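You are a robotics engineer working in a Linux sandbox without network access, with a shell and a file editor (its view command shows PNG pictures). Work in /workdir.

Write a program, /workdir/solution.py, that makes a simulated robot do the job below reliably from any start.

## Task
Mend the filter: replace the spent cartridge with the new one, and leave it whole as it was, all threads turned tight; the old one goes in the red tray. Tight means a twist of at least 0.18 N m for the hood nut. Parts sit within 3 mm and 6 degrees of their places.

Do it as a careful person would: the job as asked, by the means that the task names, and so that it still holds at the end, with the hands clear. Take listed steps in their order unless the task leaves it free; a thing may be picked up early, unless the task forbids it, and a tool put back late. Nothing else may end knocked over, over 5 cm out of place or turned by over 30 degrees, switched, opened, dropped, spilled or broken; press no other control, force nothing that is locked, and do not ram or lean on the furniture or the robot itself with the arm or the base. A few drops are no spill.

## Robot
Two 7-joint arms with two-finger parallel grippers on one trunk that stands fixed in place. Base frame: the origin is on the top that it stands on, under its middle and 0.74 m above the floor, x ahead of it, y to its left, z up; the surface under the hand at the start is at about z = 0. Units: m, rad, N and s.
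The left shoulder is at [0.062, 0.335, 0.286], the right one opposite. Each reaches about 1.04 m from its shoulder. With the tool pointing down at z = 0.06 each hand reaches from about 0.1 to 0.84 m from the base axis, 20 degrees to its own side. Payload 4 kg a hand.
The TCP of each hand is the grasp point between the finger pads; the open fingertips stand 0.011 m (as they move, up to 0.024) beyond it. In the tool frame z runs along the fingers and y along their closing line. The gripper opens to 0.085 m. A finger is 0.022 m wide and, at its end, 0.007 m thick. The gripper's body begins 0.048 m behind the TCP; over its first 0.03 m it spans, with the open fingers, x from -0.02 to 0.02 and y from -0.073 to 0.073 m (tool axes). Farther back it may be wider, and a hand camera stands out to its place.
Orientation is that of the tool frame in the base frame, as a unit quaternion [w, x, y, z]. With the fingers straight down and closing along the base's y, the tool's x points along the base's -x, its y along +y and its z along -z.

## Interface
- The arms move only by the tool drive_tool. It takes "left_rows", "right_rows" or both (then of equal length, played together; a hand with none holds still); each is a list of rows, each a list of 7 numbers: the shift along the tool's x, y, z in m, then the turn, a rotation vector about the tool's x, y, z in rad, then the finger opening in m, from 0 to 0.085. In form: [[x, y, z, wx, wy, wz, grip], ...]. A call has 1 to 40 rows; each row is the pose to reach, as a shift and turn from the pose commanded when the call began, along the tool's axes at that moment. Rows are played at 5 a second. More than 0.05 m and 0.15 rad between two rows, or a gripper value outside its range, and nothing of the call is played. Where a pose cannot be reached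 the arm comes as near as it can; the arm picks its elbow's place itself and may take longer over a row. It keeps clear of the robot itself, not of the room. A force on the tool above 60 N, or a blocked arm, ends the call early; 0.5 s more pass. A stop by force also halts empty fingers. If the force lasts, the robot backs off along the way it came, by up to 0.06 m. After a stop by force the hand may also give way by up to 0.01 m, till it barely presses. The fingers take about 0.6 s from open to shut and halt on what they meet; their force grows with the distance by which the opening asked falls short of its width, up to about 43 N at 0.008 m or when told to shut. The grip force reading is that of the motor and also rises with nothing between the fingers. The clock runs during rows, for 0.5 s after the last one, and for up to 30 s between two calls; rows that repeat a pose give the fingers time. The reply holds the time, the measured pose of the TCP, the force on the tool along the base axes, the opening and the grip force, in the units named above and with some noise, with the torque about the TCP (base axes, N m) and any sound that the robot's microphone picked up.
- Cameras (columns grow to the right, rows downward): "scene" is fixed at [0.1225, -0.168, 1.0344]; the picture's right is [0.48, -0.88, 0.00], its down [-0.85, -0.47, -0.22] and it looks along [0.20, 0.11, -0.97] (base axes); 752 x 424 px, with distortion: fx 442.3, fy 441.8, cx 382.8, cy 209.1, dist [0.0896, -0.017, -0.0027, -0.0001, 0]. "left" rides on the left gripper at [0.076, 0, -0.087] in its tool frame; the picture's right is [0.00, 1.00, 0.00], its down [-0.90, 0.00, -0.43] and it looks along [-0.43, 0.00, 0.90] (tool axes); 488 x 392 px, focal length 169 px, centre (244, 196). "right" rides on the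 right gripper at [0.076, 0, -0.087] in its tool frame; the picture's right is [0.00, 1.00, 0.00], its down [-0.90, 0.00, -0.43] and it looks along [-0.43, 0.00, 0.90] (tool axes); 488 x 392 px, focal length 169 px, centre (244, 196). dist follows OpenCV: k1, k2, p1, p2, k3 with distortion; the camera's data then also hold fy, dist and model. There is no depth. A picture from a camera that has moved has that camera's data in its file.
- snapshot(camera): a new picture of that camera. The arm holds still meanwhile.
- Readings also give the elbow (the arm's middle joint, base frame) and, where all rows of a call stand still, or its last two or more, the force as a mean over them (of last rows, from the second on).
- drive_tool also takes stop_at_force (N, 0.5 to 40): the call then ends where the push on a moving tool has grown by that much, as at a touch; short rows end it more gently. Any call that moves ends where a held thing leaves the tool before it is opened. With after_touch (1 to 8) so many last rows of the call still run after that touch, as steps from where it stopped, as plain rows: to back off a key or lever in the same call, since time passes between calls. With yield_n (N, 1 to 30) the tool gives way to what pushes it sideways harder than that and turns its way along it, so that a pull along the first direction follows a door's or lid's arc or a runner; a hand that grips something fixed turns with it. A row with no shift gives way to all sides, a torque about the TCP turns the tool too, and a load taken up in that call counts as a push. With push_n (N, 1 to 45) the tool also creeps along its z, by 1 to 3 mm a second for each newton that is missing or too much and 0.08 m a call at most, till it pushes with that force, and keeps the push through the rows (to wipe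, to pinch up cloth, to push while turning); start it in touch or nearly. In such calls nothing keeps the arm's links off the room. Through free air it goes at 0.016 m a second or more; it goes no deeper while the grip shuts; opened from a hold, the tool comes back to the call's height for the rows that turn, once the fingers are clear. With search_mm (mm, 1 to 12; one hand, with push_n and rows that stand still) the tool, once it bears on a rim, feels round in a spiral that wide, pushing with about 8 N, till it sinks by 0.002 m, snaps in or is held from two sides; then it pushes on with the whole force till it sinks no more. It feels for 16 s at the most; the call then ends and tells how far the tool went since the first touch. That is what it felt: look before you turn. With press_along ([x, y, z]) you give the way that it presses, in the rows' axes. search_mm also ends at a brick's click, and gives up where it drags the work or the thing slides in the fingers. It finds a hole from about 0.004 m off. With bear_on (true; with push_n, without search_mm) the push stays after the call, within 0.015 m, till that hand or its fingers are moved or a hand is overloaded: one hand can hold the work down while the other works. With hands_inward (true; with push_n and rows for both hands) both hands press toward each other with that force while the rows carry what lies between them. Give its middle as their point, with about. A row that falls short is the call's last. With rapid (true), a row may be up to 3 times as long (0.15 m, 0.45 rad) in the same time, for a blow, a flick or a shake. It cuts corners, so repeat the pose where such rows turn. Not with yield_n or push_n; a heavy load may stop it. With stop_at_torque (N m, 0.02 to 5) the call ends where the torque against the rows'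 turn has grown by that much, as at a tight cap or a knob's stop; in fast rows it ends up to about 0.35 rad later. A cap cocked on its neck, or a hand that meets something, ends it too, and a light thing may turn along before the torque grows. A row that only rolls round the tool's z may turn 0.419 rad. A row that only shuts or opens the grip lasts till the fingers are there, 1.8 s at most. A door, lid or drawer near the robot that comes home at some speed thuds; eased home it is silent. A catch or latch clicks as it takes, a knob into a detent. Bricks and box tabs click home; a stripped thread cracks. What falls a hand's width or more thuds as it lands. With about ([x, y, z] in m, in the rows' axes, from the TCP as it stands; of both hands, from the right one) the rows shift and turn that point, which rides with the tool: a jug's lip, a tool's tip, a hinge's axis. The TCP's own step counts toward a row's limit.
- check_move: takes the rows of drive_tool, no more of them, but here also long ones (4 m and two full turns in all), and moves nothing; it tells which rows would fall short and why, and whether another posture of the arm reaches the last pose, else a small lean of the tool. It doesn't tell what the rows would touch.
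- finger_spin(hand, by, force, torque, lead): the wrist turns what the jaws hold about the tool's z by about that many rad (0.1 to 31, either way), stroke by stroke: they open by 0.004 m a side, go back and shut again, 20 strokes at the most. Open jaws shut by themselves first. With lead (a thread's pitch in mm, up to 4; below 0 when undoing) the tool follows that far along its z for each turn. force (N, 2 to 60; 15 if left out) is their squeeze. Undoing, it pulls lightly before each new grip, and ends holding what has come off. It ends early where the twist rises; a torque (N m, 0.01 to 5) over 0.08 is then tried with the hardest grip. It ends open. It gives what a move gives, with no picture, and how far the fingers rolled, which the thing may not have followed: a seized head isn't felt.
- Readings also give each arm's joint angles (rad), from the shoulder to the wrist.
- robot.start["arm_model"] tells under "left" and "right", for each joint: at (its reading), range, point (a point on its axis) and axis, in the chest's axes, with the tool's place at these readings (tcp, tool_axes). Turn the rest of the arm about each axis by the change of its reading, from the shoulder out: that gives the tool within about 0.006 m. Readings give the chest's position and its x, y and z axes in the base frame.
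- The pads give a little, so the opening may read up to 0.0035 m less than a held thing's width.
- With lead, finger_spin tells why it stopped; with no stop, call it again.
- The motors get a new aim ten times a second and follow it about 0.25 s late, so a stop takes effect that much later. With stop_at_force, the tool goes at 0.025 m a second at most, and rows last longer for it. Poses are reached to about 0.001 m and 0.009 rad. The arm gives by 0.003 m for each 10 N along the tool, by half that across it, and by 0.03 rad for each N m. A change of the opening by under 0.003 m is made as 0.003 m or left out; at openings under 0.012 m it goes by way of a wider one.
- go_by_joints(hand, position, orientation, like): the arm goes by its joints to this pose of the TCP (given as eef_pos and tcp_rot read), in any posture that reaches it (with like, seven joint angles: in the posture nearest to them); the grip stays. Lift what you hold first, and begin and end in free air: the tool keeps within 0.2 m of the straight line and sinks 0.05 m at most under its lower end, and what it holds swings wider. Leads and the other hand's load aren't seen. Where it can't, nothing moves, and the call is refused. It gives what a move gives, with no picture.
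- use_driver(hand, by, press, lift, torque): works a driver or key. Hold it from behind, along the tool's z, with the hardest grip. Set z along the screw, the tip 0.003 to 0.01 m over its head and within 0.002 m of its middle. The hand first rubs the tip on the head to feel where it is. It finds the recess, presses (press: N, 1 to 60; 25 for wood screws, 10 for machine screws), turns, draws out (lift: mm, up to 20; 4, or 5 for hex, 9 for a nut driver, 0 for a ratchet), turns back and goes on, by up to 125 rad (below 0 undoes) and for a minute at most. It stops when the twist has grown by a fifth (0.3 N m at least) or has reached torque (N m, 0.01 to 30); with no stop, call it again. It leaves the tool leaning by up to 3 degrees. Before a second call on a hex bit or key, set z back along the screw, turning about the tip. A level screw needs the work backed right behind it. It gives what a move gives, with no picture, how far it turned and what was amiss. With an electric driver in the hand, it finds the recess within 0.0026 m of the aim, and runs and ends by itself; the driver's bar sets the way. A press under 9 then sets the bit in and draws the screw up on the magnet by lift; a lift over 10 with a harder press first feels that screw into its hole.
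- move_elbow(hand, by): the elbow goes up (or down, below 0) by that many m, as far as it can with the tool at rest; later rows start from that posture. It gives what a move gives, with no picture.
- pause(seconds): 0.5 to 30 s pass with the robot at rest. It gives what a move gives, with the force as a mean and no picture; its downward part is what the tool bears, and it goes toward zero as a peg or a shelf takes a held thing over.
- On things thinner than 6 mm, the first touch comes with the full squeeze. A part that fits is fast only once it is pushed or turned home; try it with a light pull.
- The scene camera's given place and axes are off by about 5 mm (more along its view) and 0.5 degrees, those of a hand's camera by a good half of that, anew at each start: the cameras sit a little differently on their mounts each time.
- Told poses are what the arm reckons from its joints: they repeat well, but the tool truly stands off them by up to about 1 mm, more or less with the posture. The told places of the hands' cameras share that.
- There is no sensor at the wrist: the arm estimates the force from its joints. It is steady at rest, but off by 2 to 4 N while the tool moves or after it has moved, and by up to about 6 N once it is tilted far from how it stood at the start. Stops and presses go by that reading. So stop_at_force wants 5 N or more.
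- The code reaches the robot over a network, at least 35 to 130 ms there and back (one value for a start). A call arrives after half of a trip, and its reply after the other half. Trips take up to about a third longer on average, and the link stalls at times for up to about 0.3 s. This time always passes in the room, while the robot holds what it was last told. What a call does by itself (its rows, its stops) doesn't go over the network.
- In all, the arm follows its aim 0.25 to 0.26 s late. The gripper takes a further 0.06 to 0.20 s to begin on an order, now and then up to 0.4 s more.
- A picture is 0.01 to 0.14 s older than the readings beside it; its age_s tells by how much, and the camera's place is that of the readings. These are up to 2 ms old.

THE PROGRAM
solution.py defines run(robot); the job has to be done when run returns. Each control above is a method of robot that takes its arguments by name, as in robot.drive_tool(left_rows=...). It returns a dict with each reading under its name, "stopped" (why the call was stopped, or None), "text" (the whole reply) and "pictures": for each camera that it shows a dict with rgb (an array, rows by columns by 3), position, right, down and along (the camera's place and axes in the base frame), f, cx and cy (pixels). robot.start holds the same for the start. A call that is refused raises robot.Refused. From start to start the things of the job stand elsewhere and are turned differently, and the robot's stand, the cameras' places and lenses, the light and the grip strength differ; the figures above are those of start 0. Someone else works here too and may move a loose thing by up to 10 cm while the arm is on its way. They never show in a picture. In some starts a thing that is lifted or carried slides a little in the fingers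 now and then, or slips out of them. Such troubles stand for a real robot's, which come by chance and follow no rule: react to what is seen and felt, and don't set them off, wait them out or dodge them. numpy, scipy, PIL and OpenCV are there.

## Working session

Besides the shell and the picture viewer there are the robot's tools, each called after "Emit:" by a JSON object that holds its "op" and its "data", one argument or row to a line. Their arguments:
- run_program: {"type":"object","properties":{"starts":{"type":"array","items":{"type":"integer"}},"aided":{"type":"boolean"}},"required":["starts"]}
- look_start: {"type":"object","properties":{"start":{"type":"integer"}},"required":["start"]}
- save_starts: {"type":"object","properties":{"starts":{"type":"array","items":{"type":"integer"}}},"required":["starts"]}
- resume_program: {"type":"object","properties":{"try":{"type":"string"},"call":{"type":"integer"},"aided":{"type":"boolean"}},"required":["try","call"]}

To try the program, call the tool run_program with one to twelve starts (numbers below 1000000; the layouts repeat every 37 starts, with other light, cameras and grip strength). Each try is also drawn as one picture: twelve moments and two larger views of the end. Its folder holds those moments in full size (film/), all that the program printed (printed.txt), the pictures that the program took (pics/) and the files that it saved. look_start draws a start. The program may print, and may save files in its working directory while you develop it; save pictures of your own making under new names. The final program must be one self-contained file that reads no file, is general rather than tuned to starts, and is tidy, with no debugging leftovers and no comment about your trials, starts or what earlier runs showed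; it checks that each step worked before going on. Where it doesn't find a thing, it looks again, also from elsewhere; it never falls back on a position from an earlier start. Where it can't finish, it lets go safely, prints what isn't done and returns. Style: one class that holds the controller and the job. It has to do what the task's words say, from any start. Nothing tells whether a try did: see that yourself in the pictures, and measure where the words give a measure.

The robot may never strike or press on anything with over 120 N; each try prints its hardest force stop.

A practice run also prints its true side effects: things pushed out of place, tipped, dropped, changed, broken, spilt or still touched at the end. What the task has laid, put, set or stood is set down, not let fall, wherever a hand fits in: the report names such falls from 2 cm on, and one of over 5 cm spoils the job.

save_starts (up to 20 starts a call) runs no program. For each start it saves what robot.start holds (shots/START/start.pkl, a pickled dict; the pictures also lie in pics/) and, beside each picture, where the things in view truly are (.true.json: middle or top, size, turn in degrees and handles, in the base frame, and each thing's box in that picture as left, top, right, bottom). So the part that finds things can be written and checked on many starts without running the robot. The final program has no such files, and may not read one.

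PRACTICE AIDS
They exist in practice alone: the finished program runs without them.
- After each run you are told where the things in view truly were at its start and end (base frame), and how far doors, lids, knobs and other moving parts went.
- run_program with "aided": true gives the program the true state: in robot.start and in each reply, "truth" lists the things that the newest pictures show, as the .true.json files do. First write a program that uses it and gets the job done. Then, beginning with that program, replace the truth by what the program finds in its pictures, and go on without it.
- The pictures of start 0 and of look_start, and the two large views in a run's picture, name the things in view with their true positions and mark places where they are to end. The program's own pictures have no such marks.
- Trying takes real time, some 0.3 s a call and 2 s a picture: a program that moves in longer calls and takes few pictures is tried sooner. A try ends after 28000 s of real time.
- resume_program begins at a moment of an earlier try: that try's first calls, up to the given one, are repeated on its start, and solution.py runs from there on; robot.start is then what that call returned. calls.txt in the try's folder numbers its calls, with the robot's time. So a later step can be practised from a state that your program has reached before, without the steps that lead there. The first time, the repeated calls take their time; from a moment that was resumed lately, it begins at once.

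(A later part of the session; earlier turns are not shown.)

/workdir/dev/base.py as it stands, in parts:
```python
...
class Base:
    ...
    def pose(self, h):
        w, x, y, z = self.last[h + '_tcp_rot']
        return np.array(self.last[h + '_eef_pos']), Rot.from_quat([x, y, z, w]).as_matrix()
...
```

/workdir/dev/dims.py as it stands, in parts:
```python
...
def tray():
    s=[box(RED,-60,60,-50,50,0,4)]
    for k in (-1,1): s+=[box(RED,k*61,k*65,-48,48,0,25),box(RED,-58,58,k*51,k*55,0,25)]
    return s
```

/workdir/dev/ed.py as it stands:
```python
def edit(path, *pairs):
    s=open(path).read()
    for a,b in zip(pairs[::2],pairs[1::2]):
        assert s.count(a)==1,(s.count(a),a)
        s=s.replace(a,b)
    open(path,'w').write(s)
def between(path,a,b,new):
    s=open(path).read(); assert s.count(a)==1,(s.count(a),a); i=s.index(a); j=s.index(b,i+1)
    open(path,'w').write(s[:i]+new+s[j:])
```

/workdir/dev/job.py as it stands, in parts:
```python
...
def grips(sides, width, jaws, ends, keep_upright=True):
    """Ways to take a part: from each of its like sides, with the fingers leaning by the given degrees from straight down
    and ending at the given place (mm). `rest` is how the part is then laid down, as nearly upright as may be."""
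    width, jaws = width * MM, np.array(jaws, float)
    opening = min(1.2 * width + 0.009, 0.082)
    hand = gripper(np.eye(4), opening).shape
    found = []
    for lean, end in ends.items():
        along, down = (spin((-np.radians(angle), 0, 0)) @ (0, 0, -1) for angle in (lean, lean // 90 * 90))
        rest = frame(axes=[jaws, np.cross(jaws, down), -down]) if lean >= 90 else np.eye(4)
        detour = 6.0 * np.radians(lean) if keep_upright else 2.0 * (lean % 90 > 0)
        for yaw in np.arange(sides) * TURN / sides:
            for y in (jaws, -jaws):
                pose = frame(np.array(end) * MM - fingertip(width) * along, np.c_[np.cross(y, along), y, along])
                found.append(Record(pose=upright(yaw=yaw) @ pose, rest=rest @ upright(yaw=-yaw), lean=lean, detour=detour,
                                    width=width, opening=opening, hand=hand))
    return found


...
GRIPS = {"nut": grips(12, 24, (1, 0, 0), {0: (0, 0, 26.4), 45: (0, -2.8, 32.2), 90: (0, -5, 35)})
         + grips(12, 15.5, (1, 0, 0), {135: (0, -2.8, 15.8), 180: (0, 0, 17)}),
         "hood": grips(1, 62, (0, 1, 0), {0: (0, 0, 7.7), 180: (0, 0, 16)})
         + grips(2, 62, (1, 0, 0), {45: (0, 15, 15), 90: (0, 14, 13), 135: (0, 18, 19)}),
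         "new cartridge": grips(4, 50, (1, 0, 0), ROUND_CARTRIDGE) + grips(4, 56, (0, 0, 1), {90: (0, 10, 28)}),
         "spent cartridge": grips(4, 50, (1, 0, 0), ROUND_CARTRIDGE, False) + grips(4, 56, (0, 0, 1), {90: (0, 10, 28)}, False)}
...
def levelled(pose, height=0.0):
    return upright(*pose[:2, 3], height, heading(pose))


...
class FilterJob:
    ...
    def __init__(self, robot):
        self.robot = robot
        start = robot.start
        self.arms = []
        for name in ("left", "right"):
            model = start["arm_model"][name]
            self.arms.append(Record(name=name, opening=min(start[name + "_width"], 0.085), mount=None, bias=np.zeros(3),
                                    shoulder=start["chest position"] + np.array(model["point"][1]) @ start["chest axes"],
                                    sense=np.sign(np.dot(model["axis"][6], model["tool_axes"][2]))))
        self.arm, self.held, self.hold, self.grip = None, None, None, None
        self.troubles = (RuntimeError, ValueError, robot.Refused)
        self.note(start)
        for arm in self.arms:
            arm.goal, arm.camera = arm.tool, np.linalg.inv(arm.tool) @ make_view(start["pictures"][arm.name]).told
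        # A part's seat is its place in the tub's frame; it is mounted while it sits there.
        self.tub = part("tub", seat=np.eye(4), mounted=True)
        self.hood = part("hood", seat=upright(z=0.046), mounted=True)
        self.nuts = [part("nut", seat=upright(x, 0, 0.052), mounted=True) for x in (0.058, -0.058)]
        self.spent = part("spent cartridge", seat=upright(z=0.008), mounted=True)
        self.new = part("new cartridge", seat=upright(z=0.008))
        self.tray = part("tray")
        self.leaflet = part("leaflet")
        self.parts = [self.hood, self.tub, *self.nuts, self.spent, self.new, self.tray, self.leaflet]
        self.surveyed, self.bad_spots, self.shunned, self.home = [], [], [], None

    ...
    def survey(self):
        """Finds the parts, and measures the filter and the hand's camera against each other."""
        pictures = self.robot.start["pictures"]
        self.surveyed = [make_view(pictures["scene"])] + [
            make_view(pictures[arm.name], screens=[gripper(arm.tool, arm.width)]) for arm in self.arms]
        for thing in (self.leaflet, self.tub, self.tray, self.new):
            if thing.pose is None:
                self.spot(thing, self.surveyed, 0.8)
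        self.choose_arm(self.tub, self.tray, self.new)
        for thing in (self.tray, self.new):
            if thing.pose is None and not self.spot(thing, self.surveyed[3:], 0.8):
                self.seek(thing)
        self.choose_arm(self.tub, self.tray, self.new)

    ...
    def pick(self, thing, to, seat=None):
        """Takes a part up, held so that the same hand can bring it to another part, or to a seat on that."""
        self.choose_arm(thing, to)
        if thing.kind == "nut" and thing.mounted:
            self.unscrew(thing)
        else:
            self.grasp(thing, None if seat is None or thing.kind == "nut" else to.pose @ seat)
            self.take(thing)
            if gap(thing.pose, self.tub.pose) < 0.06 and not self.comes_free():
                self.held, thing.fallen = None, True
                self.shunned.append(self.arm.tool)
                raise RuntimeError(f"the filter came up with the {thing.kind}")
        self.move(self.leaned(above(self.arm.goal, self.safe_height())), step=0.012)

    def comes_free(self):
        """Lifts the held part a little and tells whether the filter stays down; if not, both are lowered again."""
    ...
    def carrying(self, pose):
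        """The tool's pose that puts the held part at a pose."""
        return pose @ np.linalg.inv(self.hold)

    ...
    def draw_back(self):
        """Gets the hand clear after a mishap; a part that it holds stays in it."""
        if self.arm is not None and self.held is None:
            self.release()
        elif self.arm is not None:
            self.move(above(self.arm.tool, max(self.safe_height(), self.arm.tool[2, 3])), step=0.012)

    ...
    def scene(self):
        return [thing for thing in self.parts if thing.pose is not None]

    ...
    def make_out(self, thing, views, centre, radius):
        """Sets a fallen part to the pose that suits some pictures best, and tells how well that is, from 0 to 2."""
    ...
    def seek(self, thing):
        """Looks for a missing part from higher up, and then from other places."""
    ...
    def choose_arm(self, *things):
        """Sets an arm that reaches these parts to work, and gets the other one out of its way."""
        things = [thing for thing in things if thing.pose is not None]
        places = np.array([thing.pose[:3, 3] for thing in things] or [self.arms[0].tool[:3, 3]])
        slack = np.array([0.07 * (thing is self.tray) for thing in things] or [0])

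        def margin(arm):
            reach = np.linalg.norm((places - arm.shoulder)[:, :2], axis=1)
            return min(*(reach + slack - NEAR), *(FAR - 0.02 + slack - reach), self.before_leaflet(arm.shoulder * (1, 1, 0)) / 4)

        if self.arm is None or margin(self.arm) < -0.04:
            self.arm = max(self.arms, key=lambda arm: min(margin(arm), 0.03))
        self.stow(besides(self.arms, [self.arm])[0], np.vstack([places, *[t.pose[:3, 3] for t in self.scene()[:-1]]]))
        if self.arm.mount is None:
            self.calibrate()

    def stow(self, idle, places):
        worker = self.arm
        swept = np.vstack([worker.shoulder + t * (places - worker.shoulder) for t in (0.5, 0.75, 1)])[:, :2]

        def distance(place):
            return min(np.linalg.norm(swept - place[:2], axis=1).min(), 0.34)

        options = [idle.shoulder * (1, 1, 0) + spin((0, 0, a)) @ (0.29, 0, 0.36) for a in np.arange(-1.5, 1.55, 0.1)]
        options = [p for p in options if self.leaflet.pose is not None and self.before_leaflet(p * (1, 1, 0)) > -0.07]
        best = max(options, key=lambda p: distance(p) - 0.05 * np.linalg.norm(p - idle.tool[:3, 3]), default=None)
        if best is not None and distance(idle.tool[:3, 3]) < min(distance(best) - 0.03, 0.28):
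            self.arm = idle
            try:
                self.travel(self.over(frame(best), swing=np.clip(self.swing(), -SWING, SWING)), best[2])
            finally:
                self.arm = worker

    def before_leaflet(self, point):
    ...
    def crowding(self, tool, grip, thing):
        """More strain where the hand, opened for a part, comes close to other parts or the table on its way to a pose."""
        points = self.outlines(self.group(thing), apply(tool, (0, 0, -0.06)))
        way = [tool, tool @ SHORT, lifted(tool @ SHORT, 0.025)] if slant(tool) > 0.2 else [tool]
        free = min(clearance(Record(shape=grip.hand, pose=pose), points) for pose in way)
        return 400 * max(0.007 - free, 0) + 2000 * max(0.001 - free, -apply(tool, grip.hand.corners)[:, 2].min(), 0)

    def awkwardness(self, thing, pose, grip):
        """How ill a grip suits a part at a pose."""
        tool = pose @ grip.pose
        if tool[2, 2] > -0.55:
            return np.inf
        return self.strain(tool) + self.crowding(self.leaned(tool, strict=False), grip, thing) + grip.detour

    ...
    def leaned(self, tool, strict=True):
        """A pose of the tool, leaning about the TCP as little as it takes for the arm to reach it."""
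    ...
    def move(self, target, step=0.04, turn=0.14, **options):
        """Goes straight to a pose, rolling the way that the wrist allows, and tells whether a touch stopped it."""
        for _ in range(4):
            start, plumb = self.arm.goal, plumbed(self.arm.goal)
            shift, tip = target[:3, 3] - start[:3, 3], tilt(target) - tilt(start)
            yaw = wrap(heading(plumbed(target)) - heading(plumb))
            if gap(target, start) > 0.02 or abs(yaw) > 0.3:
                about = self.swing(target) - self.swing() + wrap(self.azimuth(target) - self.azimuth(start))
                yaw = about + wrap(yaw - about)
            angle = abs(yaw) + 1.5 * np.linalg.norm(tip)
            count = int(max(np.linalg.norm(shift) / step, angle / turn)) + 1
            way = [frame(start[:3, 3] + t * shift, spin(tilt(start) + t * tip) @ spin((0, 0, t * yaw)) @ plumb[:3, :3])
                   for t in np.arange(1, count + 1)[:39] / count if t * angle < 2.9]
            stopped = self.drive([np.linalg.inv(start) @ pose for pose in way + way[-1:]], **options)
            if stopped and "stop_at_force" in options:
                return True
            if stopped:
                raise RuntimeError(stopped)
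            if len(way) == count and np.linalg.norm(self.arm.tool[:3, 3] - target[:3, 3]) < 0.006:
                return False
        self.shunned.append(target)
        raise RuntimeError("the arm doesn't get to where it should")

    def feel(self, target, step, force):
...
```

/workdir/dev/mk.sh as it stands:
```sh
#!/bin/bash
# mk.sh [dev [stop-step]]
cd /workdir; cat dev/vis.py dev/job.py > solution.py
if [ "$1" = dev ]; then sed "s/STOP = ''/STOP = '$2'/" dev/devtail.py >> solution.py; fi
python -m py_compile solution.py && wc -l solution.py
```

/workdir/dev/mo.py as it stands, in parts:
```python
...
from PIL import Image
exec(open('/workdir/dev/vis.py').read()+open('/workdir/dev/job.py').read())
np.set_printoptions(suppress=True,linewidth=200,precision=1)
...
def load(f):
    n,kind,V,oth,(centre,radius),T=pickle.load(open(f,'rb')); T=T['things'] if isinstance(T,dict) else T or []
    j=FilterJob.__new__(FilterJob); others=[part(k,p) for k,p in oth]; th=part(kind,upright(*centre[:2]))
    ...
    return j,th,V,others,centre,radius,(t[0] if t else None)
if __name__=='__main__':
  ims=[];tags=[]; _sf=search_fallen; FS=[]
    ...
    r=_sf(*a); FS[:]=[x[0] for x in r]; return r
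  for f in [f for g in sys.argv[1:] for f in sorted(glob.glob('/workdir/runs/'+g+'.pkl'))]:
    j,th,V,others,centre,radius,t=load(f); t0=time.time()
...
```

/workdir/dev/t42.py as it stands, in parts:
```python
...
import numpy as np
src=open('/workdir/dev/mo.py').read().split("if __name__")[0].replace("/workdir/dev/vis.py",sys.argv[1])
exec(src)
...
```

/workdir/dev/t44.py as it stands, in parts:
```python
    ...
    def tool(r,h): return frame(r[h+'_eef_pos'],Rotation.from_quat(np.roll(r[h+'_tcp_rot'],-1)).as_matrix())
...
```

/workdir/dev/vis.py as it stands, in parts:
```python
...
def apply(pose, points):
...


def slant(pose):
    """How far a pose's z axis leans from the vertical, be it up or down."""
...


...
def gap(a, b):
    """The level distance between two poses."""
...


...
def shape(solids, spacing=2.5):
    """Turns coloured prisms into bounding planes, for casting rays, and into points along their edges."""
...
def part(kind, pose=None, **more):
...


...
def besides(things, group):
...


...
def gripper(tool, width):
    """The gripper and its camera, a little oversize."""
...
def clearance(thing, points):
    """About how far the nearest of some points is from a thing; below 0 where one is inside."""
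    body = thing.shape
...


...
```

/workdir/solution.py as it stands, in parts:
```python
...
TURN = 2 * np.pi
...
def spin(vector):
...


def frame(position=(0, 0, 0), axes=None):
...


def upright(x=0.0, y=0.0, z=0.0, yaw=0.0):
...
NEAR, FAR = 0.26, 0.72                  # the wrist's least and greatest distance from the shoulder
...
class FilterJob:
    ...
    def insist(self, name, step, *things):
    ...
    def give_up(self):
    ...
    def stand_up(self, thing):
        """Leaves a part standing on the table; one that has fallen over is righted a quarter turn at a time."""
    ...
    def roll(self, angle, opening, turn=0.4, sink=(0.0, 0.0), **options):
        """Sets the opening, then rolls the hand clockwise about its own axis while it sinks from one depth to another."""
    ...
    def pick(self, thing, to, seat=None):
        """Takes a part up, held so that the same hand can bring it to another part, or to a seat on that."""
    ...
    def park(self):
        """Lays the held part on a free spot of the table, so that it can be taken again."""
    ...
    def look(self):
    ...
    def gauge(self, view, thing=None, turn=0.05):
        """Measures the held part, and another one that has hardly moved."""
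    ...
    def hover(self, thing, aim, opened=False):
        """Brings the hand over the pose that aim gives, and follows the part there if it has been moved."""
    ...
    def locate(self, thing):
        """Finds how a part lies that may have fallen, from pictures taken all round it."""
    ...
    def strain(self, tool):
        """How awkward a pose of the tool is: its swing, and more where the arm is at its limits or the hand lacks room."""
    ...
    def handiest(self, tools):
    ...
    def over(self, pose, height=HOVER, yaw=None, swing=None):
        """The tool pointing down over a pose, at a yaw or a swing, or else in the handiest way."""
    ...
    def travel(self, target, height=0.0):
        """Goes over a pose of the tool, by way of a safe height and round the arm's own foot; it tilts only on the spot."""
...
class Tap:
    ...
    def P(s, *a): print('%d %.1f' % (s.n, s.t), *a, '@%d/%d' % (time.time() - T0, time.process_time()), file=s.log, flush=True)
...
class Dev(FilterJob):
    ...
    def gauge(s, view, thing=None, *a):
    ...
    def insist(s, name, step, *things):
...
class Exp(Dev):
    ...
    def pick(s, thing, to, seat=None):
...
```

View /workdir/dev/a.png

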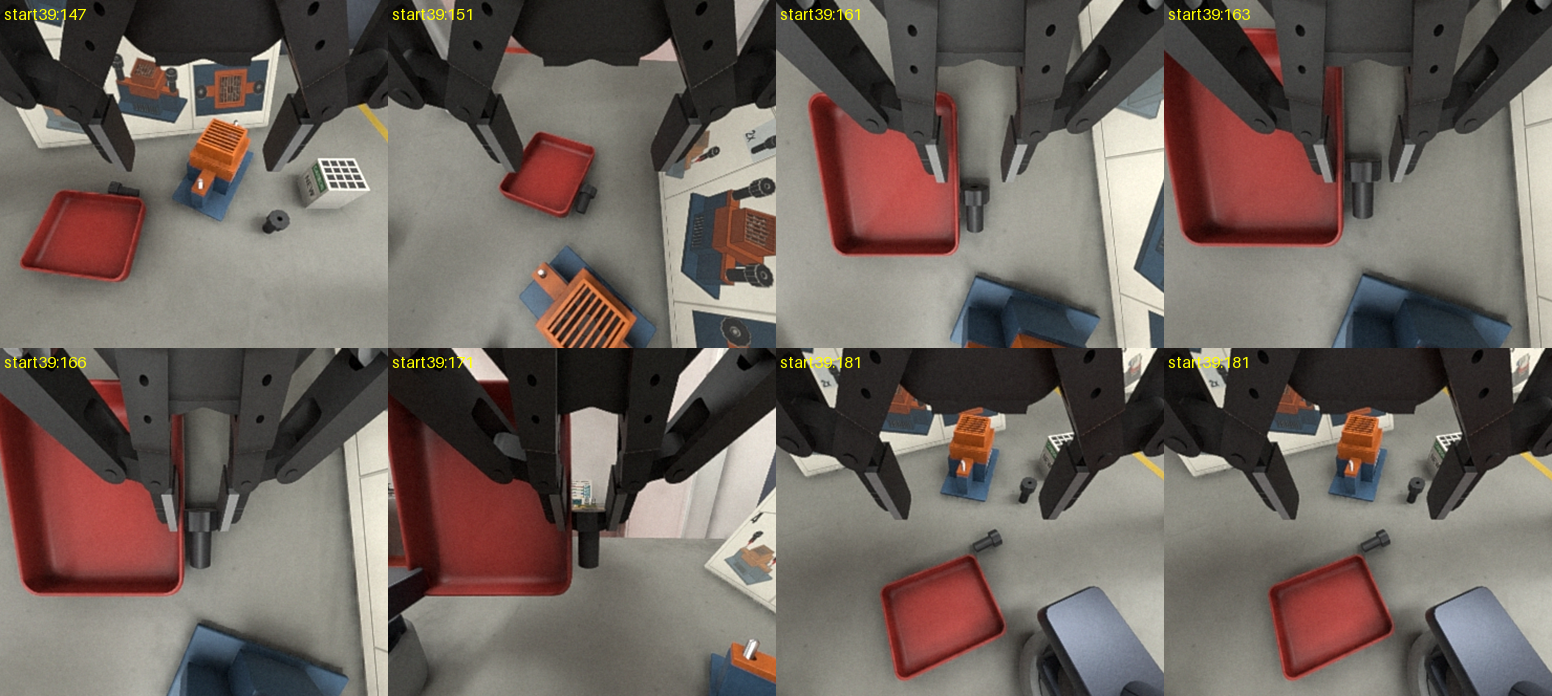

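```bash
cd /workdir && cp dev/job.py dev/job_v8.py && python - <<'E'
import sys; sys.path.insert(0,'dev')
from ed import edit
edit('dev/job.py',
'''    hand = gripper(np.eye(4), opening).shape
''','''    hand, shut = (gripper(np.eye(4), span).shape for span in (opening, width))
''',
'''width=width, opening=opening, hand=hand))''','''width=width, opening=opening, hand=hand, shut=shut))''',
'''         + grips(12, 15.5, (1, 0, 0), {135: (0, -2.8, 15.8), 180: (0, 0, 17)}),''',
'''         + grips(12, 15.5, (1, 0, 0), {135: (0, -2.8, 15.8), 180: (0, 0, 17)}) + grips(12, 41, (0, 0, 1), {90: (0, -2, 20.5)}),''',
'''        """More strain where the hand, opened for a part, comes close to other parts or the table on its way to a pose."""''',
'''        """More strain where the hand comes close to other parts or the table, on its way to a pose or as it closes there."""''',
'''        free = min(clearance(Record(shape=grip.hand, pose=pose), points) for pose in way)
''','''        hands = [Record(shape=grip.hand, pose=pose) for pose in way] + [Record(shape=grip.shut, pose=tool)]
        free = min(clearance(hand, points) for hand in hands)
''',
'''            if gap(thing.pose, self.tub.pose) < 0.06 and not self.comes_free():
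''','''            if thing is self.hood and 0.8 < thing.pose[2, 2] < 0.999:
                # A tilted hood may be cocked on a stud; it lets go of that as it is levelled about its highest edge.
                rim = apply(thing.pose, thing.shape.corners[thing.shape.corners[:, 2] == 0])[:, 2].max()
                self.move(self.leaned(self.carrying(levelled(thing.pose, rim))), step=0.003, turn=0.05)
            if gap(thing.pose, self.tub.pose) < 0.06 and not self.comes_free():
''',
'''        self.choose_arm(self.tub, self.tray, self.new)
        for thing''','''        self.choose_arm(self.tray, self.new)
        for thing''',
'''                self.seek(thing)
        self.choose_arm(self.tub, self.tray, self.new)''','''                self.seek(thing)
        self.choose_arm(self.tray, self.new)''',
'''        """Sets an arm that reaches these parts to work, and gets the other one out of its way."""
        things = [thing for thing in things if thing.pose is not None]''','''        """Sets an arm that reaches the filter and these parts to work, and gets the other one out of its way."""
        things = [thing for thing in (self.tub, *things) if thing.pose is not None]''',
'''        self.stow(besides(self.arms, [self.arm])[0], np.vstack([places, *[t.pose[:3, 3] for t in self.scene()[:-1]]]))
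''','''        self.stow(np.vstack([places, *[t.pose[:3, 3] for t in self.scene()[:-1]]]), 0.34)
''',
'''    def stow(self, idle, places):
        worker = self.arm
''','''    def stow(self, places, berth):
        """Takes the idle hand so far from the working arm's way to some places, or else as far as it goes."""
        worker, held, idle = self.arm, self.held, besides(self.arms, [self.arm])[0]
''',
'''axis=1).min(), 0.34)''','''axis=1).min(), berth)''',
'''min(distance(best) - 0.03, 0.28):
            self.arm = idle
''','''min(distance(best) - 0.03, berth - 0.06):
            self.arm, self.held = idle, None
''',
'''            finally:
                self.arm = worker
''','''            finally:
                self.arm, self.held = worker, held
''',
'''        """Gets the hand clear after a mishap; a part that it holds stays in it."""
''','''        """Gets the hand clear after a mishap; a part that it holds stays in it."""
        if self.hindered:
            self.hindered = False
            self.stow(self.arm.tool[None, :3, 3], 1.0)
''',
'''        self.shunned.append(target)
        raise RuntimeError("the arm doesn't get to where it should")''','''        self.shunned.append(target)
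        self.hindered = True
        raise RuntimeError("the arm doesn't get to where it should")''',
'''self.shunned, self.home = [], [], [], None''','''self.shunned, self.home, self.hindered = [], [], [], None, False''')
E
python dev/undef.py; grep -c "doesn't get to where" runs/0[23]*/log.txt | grep -v ":0"; grep -l "other arm" runs/0[23]*/log.txt
cat > dev/t48.py <<'E'
"""grip chosen in saved fallen cases, old against new"""
import sys,time,glob,pickle,re; sys.path.insert(0,'/workdir/dev')
import numpy as np
src=open('/workdir/dev/mo.py').read().split("if __name__")[0].replace("/workdir/dev/job.py",sys.argv[1]); exec(src)
for f in sys.argv[2:]:
    j,th,V,others,centre,radius,t=load('/workdir/runs/'+f+'.pkl')
    j.leaflet=next((o for o in others if o.kind=='leaflet'),part('leaflet')); j.arms=[Record(shoulder=np.array([.062,y,.286])) for y in(.335,-.335)]; j.arm=j.arms[0]; j.shunned=[]
    m=j.make_out(th,V,centre,radius); G=sorted(GRIPS[th.kind],key=lambda g:j.awkwardness(th,th.pose,g))
    print(f,th.kind,'%.2f'%m,[(g.lean,round(g.width*1e3),round(np.degrees(slant(th.pose@g.pose))),round(j.awkwardness(th,th.pose,g),1)) for g in G[:5]],flush=True)
E
for j in job_v8 job; do python dev/t48.py /workdir/dev/$j.py 034_start39/mo155 034_start39/mo187 034_start72/mo223 034_start44/mo156 034_start72/mo308 034_start72/mo389 | sed 's/np.float64//g'; done
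```

```text
undefined set()
undefined attr set()
unused {'run'} {'__init__', '__getattr__'}
long []
runs/020_start12/log.txt:1
runs/020_start3/log.txt:3
runs/021_start0/log.txt:15
runs/021_start10/log.txt:5
runs/021_start14/log.txt:14
runs/021_start20/log.txt:8
runs/021_start24/log.txt:8
runs/021_start29/log.txt:14
runs/021_start35/log.txt:5
runs/021_start4/log.txt:19
runs/021_start6/log.txt:13
runs/023_start1/log.txt:7
runs/024_start24/log.txt:4
runs/024_start35/log.txt:6
runs/034_start37/log.txt:1
runs/023_start1/log.txt
runs/034_start37/log.txt
034_start39/mo155 nut 1.49 [(45, 24, 37, (8.3)), (45, 24, 37, (9.0)), (90, 24, 8, (12.7)), (90, 24, 8, (13.4)), (45, 24, 46, (28.8))]
034_start39/mo187 nut 1.64 [(45, 24, 35, (5.0)), (90, 24, 10, (9.7)), (45, 24, 35, (14.5)), (90, 24, 10, (18.9)), (90, 24, 31, (26.8))]
034_start72/mo223 hood 1.56 [(0, 62, 18, (0.8)), (0, 62, 18, (2.4)), (45, 62, 28, (16.2)), (45, 62, 28, (17.8)), (180, 62, 18, inf)]
034_start44/mo156 nut 1.65 [(45, 24, 35, (5.3)), (45, 24, 35, (8.1)), (90, 24, 10, (16.9)), (90, 24, 10, (18.9)), (135, 16, 55, (25.1))]
034_start72/mo308 spent cartridge 1.89 [(45, 50, 32, (2.1)), (0, 50, 46, (12.7)), (0, 50, 46, (12.7)), (45, 50, 32, (16.2)), (45, 50, 32, (24.9))]
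034_start72/mo389 new cartridge 1.54 [(0, 50, 0, (0.1)), (0, 50, 0, (0.1)), (0, 50, 0, (1.5)), (0, 50, 0, (1.5)), (0, 50, 0, (1.7))]
034_start39/mo155 nut 1.49 [(90, 41, 8, (12.5)), (90, 41, 31, (13.5)), (90, 41, 31, (18.2)), (90, 41, 8, (19.3)), (45, 24, 37, (22.8))]
034_start39/mo187 nut 1.64 [(45, 24, 35, (5.0)), (90, 24, 10, (9.7)), (90, 41, 10, (10.7)), (90, 41, 10, (12.2)), (45, 24, 35, (14.5))]
034_start72/mo223 hood 1.56 [(0, 62, 18, (0.8)), (0, 62, 18, (2.4)), (45, 62, 28, (16.7)), (45, 62, 28, (18.2)), (180, 62, 18, inf)]
034_start44/mo156 nut 1.65 [(45, 24, 35, (5.3)), (45, 24, 35, (8.1)), (90, 41, 31, (12.5)), (90, 41, 31, (14.1)), (90, 24, 10, (16.9))]
034_start72/mo308 spent cartridge 1.89 [(45, 50, 32, (2.1)), (0, 50, 46, (12.7)), (0, 50, 46, (12.7)), (45, 50, 32, (16.2)), (45, 50, 32, (24.9))]
034_start72/mo389 new cartridge 1.54 [(0, 50, 0, (0.1)), (0, 50, 0, (0.1)), (0, 50, 0, (1.5)), (0, 50, 0, (1.5)), (0, 50, 0, (1.7))]
```

```bash
cd /workdir && cat > dev/exp_cock.py <<'E'
class Exp(Dev):
    bias = False
    def awkwardness(s, thing, pose, grip):
        return super().awkwardness(thing, pose, grip) - (9 if s.bias and s.held is None and abs(grip.width - .041) < 1e-6 else 0)
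    def let_go(s, tool):
        thing = s.held; s.move(tool)
        s.held = None; s.roll(0, min(s.arm.width + .012, .085)); s.robot.P('TOSSED', thing.kind, 'z %.3f' % thing.pose[2, 3])
        thing.pose, thing.fallen = levelled(thing.pose), True
    def toss_nut(s, nut):
        if s.held is not nut: s.pick(nut, s.tub)
        r = s.rng
        for _ in range(200):
            k = r.integers(4); spot = s.tray.pose @ upright(yaw=k * TURN / 4) @ upright((.065 if k % 2 == 0 else .055) + .03, r.uniform(-.03, .03))
            tool = s.over(spot, .075, swing=r.uniform(-2, 2)) @ frame(axes=spin((r.choice([-.5, .5]), 0, 0)))
            if s.strain(tool) < 2.3 and gap(spot, s.tub.pose) > .13 and gap(spot, s.new.pose) > .1: break
        else: tool = s.arm.tool @ frame((.004, .004, 0))
        s.travel(tool); s.let_go(s.leaned(tool))
    def fetch(s, thing):
        s.park(); s.locate(thing); s.bias = True
        try:
            if thing.fallen: s.pick(thing, thing)
        finally: s.bias = False
    def toss_hood(s):
        hood, r = s.hood, s.rng
        if s.held is not hood or s.grip.lean:
            s.park()
            if hood.fallen: s.locate(hood)
            if hood.pose[2, 2] < .8: s.stand_up(hood)
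            s.pick(hood, s.tub)
            if s.grip.lean: s.stand_up(hood); s.pick(hood, s.tub)
        k = r.choice([-1, 1]); ear = frame((k * .058, 0, 0))
        def aim(): return s.handiest([s.carrying(s.tub.pose @ ear @ upright(z=.072, yaw=a) @ np.linalg.inv(ear) @ upright(yaw=y)) for y in (0, np.pi)])
        a = r.choice([-1, 1]) * r.uniform(.05, .14)
        s.hover(s.tub, aim); s.travel(aim()); s.gauge(s.look(), s.tub); s.let_go(aim())
    def crowd(s):
        idle = besides(s.arms, [s.arm])[0]; p = idle.shoulder + np.array([.11, .09 * np.sign(s.arm.shoulder[1]), 0])
        if s.held is None or np.linalg.norm((p - s.arm.shoulder)[:2]) > FAR: return
        s.travel(s.over(frame(p), swing=.6), .17); s.robot.P('RESULT crowd', s.arm.tool[:3, 3].round(3), idle.tool[:3, 3].round(3))
    def lift_hood(s):
        if s.held is not s.hood: s.locate(s.hood); s.pick(s.hood, s.hood)
    def run(s):
        seed = int(abs(s.robot.start['left_eef_pos'][0]) * 1e4 + s.robot.start['pictures']['scene']['f'] * 10); s.rng = np.random.default_rng(seed + SEED)
        for name, *step in [('survey', s.survey), ('toss nut', s.toss_nut, s.nuts[0]), ('fetch', s.fetch, s.nuts[0]), ('stand', s.stand_up, s.nuts[0]),
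                            ('aside', s.put_aside, s.nuts[1])] + [('toss hood', s.toss_hood)] * 4 + [('lift', s.lift_hood), ('crowd', s.crowd), ('stand', s.stand_up, s.hood),
                            ('tub', s.orient, s.tub)][:3]:
            if not s.insist(name, *step): s.give_up(); print('FAILED', name); return
def run(robot):
    try: Exp(Tap(robot)).run()
    except SystemExit: pass
SEED = 0
E
dev/mk.sh dev; cat dev/exp_cock.py >> solution.py; python -m py_compile solution.py
```

```text
1633 solution.py
```

Emit:
{"op": "run_program", "data": {
  "starts": [37,39,41,44,45,46,72,50],
  "aided": true
}}

```text
start 37: the program ran to its end; ended at 706 s after 351 calls; force stops 0; side effects: none; picture: runs/035_start37/film.png
truly, at the start (base frame, m): filter tub middle [0.236, -0.107, 0.033], turned -54.0 degrees; new cartridge middle [0.376, -0.126, 0.028], turned 65.0 degrees; fan hood middle [0.236, -0.107, 0.066], turned -54.0 degrees; hood nut middle [0.202, -0.06, 0.072], turned -54.0 degrees; hood nut middle [0.27, -0.154, 0.072], turned -54.0 degrees; red tray top [0.31, 0.127, 0.004], turned -102.0 degrees; extruder cover middle [0.39, -0.495, 0.007], turned -84.0 degrees; fume filter leaflet middle [0.619, -0.176, 0.133], turned -91.0 degrees; extruder body middle [0.38, -0.595, 0.011], turned -98.0 degrees; tension lever middle [0.27, -0.529, 0.007], turned -80.0 degrees; pivot bush middle [0.28, -0.62, 0.008], turned -90.0 degrees; extruder leaflet middle [0.609, -0.73, 0.133], turned -90.0 degrees; scrap tray middle [0.31, 0.127, 0.013], turned -102.0 degrees
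truly, at the end (base frame, m): filter tub middle [0.229, -0.115, 0.033], turned -43.0 degrees; new cartridge middle [0.376, -0.126, 0.028], turned 65.0 degrees; fan hood middle [0.308, -0.019, 0.02], turned -60.0 degrees; hood nut middle [0.189, -0.215, 0.021], turned 128.0 degrees; hood nut middle [0.164, 0.038, 0.021], turned -53.0 degrees; spent cartridge middle [0.23, -0.114, 0.036], turned -42.0 degrees; red tray top [0.31, 0.127, 0.004], turned -102.0 degrees; scrap tray middle [0.31, 0.127, 0.013], turned -102.0 degrees; fume filter leaflet middle [0.619, -0.176, 0.133], turned -91.0 degrees; pivot bush middle [0.28, -0.62, 0.008], turned -90.0 degrees; tension lever middle [0.27, -0.529, 0.007], turned -80.0 degrees; extruder body middle [0.38, -0.595, 0.011], turned -98.0 degrees; idler bearing middle [0.28, -0.84, 0.004], turned -90.0 degrees
While trying to toss nut: the tub has been moved

start 39: the program ran to its end; ended at 611 s after 294 calls; force stops 0; side effects: none; picture: runs/035_start39/film.png
truly, at the start (base frame, m): filter tub middle [0.343, -0.03, 0.033], turned -35.0 degrees; new cartridge middle [0.288, -0.183, 0.028], turned 171.0 degrees; fan hood middle [0.343, -0.03, 0.066], turned -35.0 degrees; hood nut middle [0.296, 0.003, 0.072], turned -35.0 degrees; hood nut middle [0.391, -0.063, 0.072], turned -35.0 degrees; red tray top [0.274, 0.157, 0.004], turned -106.0 degrees; fume filter leaflet middle [0.542, 0.056, 0.133], turned -91.0 degrees; scrap tray middle [0.274, 0.157, 0.013], turned -106.0 degrees; extruder cover middle [0.34, -0.445, 0.007], turned -84.0 degrees
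truly, at the end (base frame, m): filter tub middle [0.347, -0.032, 0.033], turned -33.0 degrees; fan hood middle [0.187, 0.033, 0.02], turned -60.0 degrees; hood nut middle [0.246, -0.086, 0.021], turned 136.0 degrees; hood nut middle [0.309, 0.27, 0.021], turned 137.0 degrees; spent cartridge middle [0.348, -0.029, 0.036], turned -34.0 degrees; red tray top [0.274, 0.157, 0.004], turned -106.0 degrees; scrap tray middle [0.274, 0.157, 0.013], turned -106.0 degrees; fume filter leaflet middle [0.542, 0.056, 0.133], turned -91.0 degrees; extruder body middle [0.33, -0.545, 0.011], turned -98.0 degrees; tension lever middle [0.22, -0.479, 0.007], turned -80.0 degrees; extruder cover middle [0.34, -0.445, 0.007], turned -84.0 degrees; extruder leaflet middle [0.559, -0.68, 0.133], turned -90.0 degrees; feed knob middle [0.305, -0.78, 0.007], turned 90.0 degrees; idler bearing middle [0.23, -0.79, 0.004], turned -90.0 degrees

start 41: the program ran to its end; ended at 764 s after 370 calls; force stops 0; side effects: none; picture: runs/035_start41/film.png
truly, at the start (base frame, m): filter tub middle [0.405, -0.064, 0.033], turned -70.0 degrees; new cartridge middle [0.275, -0.05, 0.028], turned 80.0 degrees; fan hood middle [0.405, -0.064, 0.066], turned -70.0 degrees; hood nut middle [0.385, -0.009, 0.072], turned -70.0 degrees; hood nut middle [0.425, -0.118, 0.072], turned -70.0 degrees; red tray top [0.199, 0.108, 0.004], turned 55.0 degrees; fume filter leaflet middle [0.611, -0.088, 0.133], turned -92.0 degrees; extruder cover middle [0.39, -0.395, 0.007], turned -84.0 degrees; extruder body middle [0.38, -0.495, 0.011], turned -98.0 degrees; tension lever middle [0.27, -0.429, 0.007], turned -80.0 degrees; scrap tray middle [0.199, 0.108, 0.013],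 turned 55.0 degrees
truly, at the end (base frame, m): filter tub middle [0.4, -0.069, 0.033], turned -57.0 degrees; new cartridge middle [0.275, -0.05, 0.028], turned 80.0 degrees; fan hood middle [0.375, -0.244, 0.02], turned 30.0 degrees; hood nut middle [0.331, 0.041, 0.021], turned 126.0 degrees; hood nut middle [0.302, -0.171, 0.021], turned -23.0 degrees; spent cartridge middle [0.402, -0.069, 0.036], turned -56.0 degrees; red tray top [0.199, 0.108, 0.004], turned 55.0 degrees; extruder cover middle [0.39, -0.395, 0.007], turned -84.0 degrees; tension lever middle [0.27, -0.429, 0.007], turned -80.0 degrees; extruder body middle [0.38, -0.495, 0.011], turned -98.0 degrees; fume filter leaflet middle [0.611, -0.088, 0.133], turned -92.0 degrees; pivot bush middle [0.28, -0.52, 0.008], turned -90.0 degrees; scrap tray middle [0.199, 0.108, 0.013], turned 55.0 degrees; extruder leaflet middle [0.609, -0.63, 0.133], turned -90.0 degrees

start 44: the program ran to its end; ended at 747 s after 397 calls; force stops 0; side effects: none; picture: runs/035_start44/film.png
truly, at the start (base frame, m): filter tub middle [0.493, 0.383, 0.033], turned -113.0 degrees; new cartridge middle [0.599, 0.311, 0.028], turned 9.0 degrees; fan hood middle [0.493, 0.383, 0.066], turned -113.0 degrees; hood nut middle [0.515, 0.436, 0.072], turned -113.0 degrees; hood nut middle [0.47, 0.329, 0.072], turned -113.0 degrees; red tray top [0.723, 0.468, 0.004], turned -146.0 degrees; extruder cover middle [0.35, 0.081, 0.007], turned -129.0 degrees; extruder body middle [0.272, 0.018, 0.011], turned -143.0 degrees; fume filter leaflet middle [0.733, 0.149, 0.133], turned -138.0 degrees; tension lever middle [0.241, 0.142, 0.007], turned -125.0 degrees; pivot bush middle [0.184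, 0.071, 0.008], turned -135.0 degrees; extruder leaflet middle [0.338, -0.24, 0.133], turned -135.0 degrees; scrap tray middle [0.723, 0.468, 0.013], turned -146.0 degrees
truly, at the end (base frame, m): filter tub middle [0.479, 0.358, 0.033], turned -112.0 degrees; new cartridge middle [0.599, 0.311, 0.028], turned 9.0 degrees; fan hood middle [0.44, 0.529, 0.02], turned -150.0 degrees; hood nut middle [0.377, 0.436, 0.021], turned 7.0 degrees; hood nut middle [0.364, 0.363, 0.021], turned 67.0 degrees; spent cartridge middle [0.482, 0.359, 0.036], turned -112.0 degrees; red tray top [0.723, 0.468, 0.004], turned -146.0 degrees; extruder leaflet middle [0.338, -0.24, 0.133], turned -135.0 degrees; scrap tray middle [0.723, 0.468, 0.013], turned -146.0 degrees; cap screw middle [0.067, -0.209, 0.022], turned 45.0 degrees; extruder body middle [0.272, 0.018, 0.011], turned -143.0 degrees; feed knob middle [0.088, -0.131, 0.007], turned 45.0 degrees; cap screw middle [0.043, -0.233, 0.022], turned 45.0 degrees
While trying to crowd: the arm doesn't get to where it should
While trying to crowd: the arm doesn't get to where it should
While trying to crowd: the arm doesn't get to where it should
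While trying to crowd: the arm doesn't get to where it should
While trying to crowd: the arm doesn't get to where it should
While trying to crowd: the arm doesn't get to where it should
While trying to crowd: the arm doesn't get to where it should
While trying to crowd: the arm doesn't get to where it should
FAILED crowd

start 45: the program ran to its end; ended at 953 s after 464 calls; force stops 0; side effects: none; picture: runs/035_start45/film.png
truly, at the start (base frame, m): filter tub middle [0.219, -0.092, 0.033], turned -128.0 degrees; new cartridge middle [0.366, 0.02, 0.028], turned 117.0 degrees; fan hood middle [0.219, -0.092, 0.066], turned -128.0 degrees; hood nut middle [0.255, -0.047, 0.072], turned -128.0 degrees; hood nut middle [0.183, -0.138, 0.072], turned -128.0 degrees; red tray top [0.277, 0.168, 0.004], turned -99.0 degrees; fume filter leaflet middle [0.538, -0.104, 0.133], turned -83.0 degrees; extruder cover middle [0.34, -0.445, 0.007], turned -84.0 degrees; scrap tray middle [0.277, 0.168, 0.013], turned -99.0 degrees; extruder body middle [0.33, -0.545, 0.011], turned -98.0 degrees; tension lever middle [0.22, -0.479, 0.007], turned -80.0 degrees; extruder leaflet middle [0.559, -0.68, 0.133], turned -90.0 degrees; pivot bush middle [0.23, -0.57, 0.008], turned -90.0 degrees
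truly, at the end (base frame, m): filter tub middle [0.216, -0.086, 0.033], turned -115.0 degrees; new cartridge middle [0.366, 0.02, 0.028], turned 117.0 degrees; fan hood middle [0.252, 0.054, 0.02], turned -60.0 degrees; hood nut middle [0.157, 0.056, 0.021], turned -157.0 degrees; hood nut middle [0.31, -0.127, 0.021], turned 76.0 degrees; spent cartridge middle [0.219, -0.088, 0.036], turned -115.0 degrees; red tray top [0.277, 0.173, 0.004], turned -101.0 degrees; scrap tray middle [0.277, 0.173, 0.013], turned -101.0 degrees; fume filter leaflet middle [0.538, -0.104, 0.133], turned -83.0 degrees; extruder body middle [0.33, -0.545, 0.011], turned -98.0 degrees; pivot bush middle [0.23, -0.57, 0.008], turned -90.0 degrees; tension lever middle [0.22, -0.479, 0.007], turned -80.0 degrees; extruder cover middle [0.34, -0.445, 0.007], turned -84.0 degrees; extruder leaflet middle [0.559, -0.68, 0.133], turned -90.0 degrees; feed knob middle [0.305, -0.78, 0.007], turned 90.0 degrees; idler bearing middle [0.23, -0.79, 0.004], turned -90.0 degrees
While trying to fetch: the nut isn't seen where it should be

start 46: the program ran to its end; ended at 762 s after 381 calls; force stops 0; side effects: none; picture: runs/035_start46/film.png
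truly, at the start (base frame, m): filter tub middle [0.55, 0.532, 0.033], turned -163.0 degrees; new cartridge middle [0.526, 0.287, 0.028], turned -44.0 degrees; fan hood middle [0.55, 0.532, 0.066], turned -163.0 degrees; hood nut middle [0.605, 0.549, 0.072], turned -163.0 degrees; hood nut middle [0.494, 0.515, 0.072], turned -163.0 degrees; red tray top [0.745, 0.673, 0.004], turned -125.0 degrees; extruder body middle [0.343, 0.088, 0.011], turned -143.0 degrees; extruder cover middle [0.421, 0.152, 0.007], turned -129.0 degrees; extruder leaflet middle [0.409, -0.169, 0.133], turned -135.0 degrees; pivot bush middle [0.255, 0.141, 0.008], turned -135.0 degrees; tension lever middle [0.312, 0.213, 0.007], turned -125.0 degrees; feed knob middle [0.159, -0.06, 0.007], turned 45.0 degrees; idler bearing middle [0.099, -0.014, 0.004], turned -135.0 degrees; cap screw middle [0.138, -0.138, 0.022], turned 45.0 degrees
truly, at the end (base frame, m): filter tub middle [0.551, 0.529, 0.033], turned -161.0 degrees; new cartridge middle [0.526, 0.287, 0.028], turned -44.0 degrees; fan hood middle [0.189, -0.195, 0.042], turned 116.0 degrees; hood nut middle [0.396, 0.507, 0.021], turned 82.0 degrees; hood nut middle [0.571, 0.429, 0.021], turned -6.0 degrees; spent cartridge middle [0.552, 0.527, 0.036], turned -159.0 degrees; red tray top [0.747, 0.675, 0.004], turned -124.0 degrees; hex screwdriver middle [0.079, -0.194, 0.076], turned -135.0 degrees; cap screw middle [0.138, -0.138, 0.022], turned 45.0 degrees; cap screw middle [0.114, -0.162, 0.022], turned 45.0 degrees; feed knob middle [0.159, -0.06, 0.007], turned 45.0 degrees; drive gear middle [0.057, -0.057, 0.007], turned 45.0 degrees; idler bearing middle [0.099, -0.014, 0.004], turned -135.0 degrees; pressure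 spring middle [0.018, -0.117, 0.009], turned -135.0 degrees; spring rest middle [0.018, -0.117, 0.003], turned -135.0 degrees; extruder leaflet middle [0.411, -0.17, 0.133], turned -134.0 degrees
While trying to crowd: the arm doesn't get to where it should
While trying to stand: the hood slipped out of the fingers
While trying to stand: the arm doesn't get to where it should
While trying to stand: the arm doesn't get to where it should
While trying to stand: the arm doesn't get to where it should
While trying to stand: the arm doesn't get to where it should
While trying to stand: the arm doesn't get to where it should
While trying to stand: the arm doesn't get to where it should
While trying to stand: the arm doesn't get to where it should
While letting go: the arm doesn't get to where it should
FAILED stand

start 72: the program ran to its end; ended at 808 s after 389 calls; force stops 0; side effects: none; picture: runs/035_start72/film.png
truly, at the start (base frame, m): filter tub middle [0.223, 0.033, 0.033], turned -113.0 degrees; new cartridge middle [0.369, -0.117, 0.028], turned 94.0 degrees; fan hood middle [0.223, 0.033, 0.066], turned -113.0 degrees; hood nut middle [0.246, 0.087, 0.072], turned -113.0 degrees; hood nut middle [0.2, -0.02, 0.072], turned -113.0 degrees; red tray top [0.387, 0.068, 0.004], turned -3.0 degrees; fume filter leaflet middle [0.623, -0.017, 0.133], turned -89.0 degrees; extruder cover middle [0.39, -0.395, 0.007], turned -84.0 degrees; scrap tray middle [0.387, 0.068, 0.013], turned -3.0 degrees; extruder body middle [0.38, -0.495, 0.011], turned -98.0 degrees; tension lever middle [0.27, -0.429, 0.007], turned -80.0 degrees
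truly, at the end (base frame, m): filter tub middle [0.22, 0.034, 0.033], turned -109.0 degrees; new cartridge middle [0.369, -0.117, 0.028], turned 94.0 degrees; fan hood middle [0.255, -0.157, 0.02], turned -60.0 degrees; hood nut middle [0.155, -0.112, 0.021], turned -52.0 degrees; hood nut middle [0.301, -0.051, 0.021], turned 79.0 degrees; spent cartridge middle [0.222, 0.033, 0.036], turned -109.0 degrees; red tray top [0.384, 0.057, 0.004], turned -2.0 degrees; scrap tray middle [0.384, 0.057, 0.013], turned -2.0 degrees; tension lever middle [0.27, -0.429, 0.007], turned -80.0 degrees; extruder cover middle [0.39, -0.395, 0.007], turned -84.0 degrees; pivot bush middle [0.28, -0.52, 0.008], turned -90.0 degrees; extruder body middle [0.38, -0.495, 0.011], turned -98.0 degrees; fume filter leaflet middle [0.623, -0.017, 0.133], turned -89.0 degrees; extruder leaflet middle [0.609, -0.63, 0.133], turned -90.0 degrees; feed knob middle [0.355, -0.73, 0.007], turned 90.0 degrees; idler bearing middle [0.28, -0.74, 0.004], turned -90.0 degrees
While trying to fetch: the fingers met something on their way to the nut
While trying to fetch: the fingers met something on their way to the nut

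start 50: the program ran to its end; ended at 703 s after 353 calls; force stops 0; side effects: none; picture: runs/035_start50/film.png
truly, at the start (base frame, m): filter tub middle [0.266, -0.066, 0.033], turned -111.0 degrees; new cartridge middle [0.166, -0.212, 0.028], turned -156.0 degrees; fan hood middle [0.266, -0.066, 0.066], turned -111.0 degrees; hood nut middle [0.287, -0.012, 0.072], turned -111.0 degrees; hood nut middle [0.245, -0.12, 0.072], turned -111.0 degrees; red tray top [0.252, 0.217, 0.004], turned -89.0 degrees; fume filter leaflet middle [0.506, 0.025, 0.133], turned -91.0 degrees; extruder cover middle [0.29, -0.395, 0.007], turned -84.0 degrees; extruder body middle [0.28, -0.495, 0.011], turned -98.0 degrees; tension lever middle [0.17, -0.429, 0.007], turned -80.0 degrees
truly, at the end (base frame, m): filter tub middle [0.261, -0.063, 0.033], turned -90.0 degrees; new cartridge middle [0.166, -0.212, 0.028], turned -156.0 degrees; fan hood middle [0.326, -0.193, 0.02], turned -150.0 degrees; hood nut middle [0.313, 0.079, 0.021], turned 83.0 degrees; hood nut middle [0.161, -0.045, 0.021], turned 82.0 degrees; spent cartridge middle [0.263, -0.064, 0.036], turned -90.0 degrees; red tray top [0.252, 0.217, 0.004], turned -89.0 degrees; extruder cover middle [0.29, -0.395, 0.007], turned -84.0 degrees; fume filter leaflet middle [0.506, 0.025, 0.133], turned -91.0 degrees; tension lever middle [0.17, -0.429, 0.007], turned -80.0 degrees; extruder body middle [0.28, -0.495, 0.011], turned -98.0 degrees; scrap tray middle [0.252, 0.217, 0.013], turned -89.0 degrees
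```

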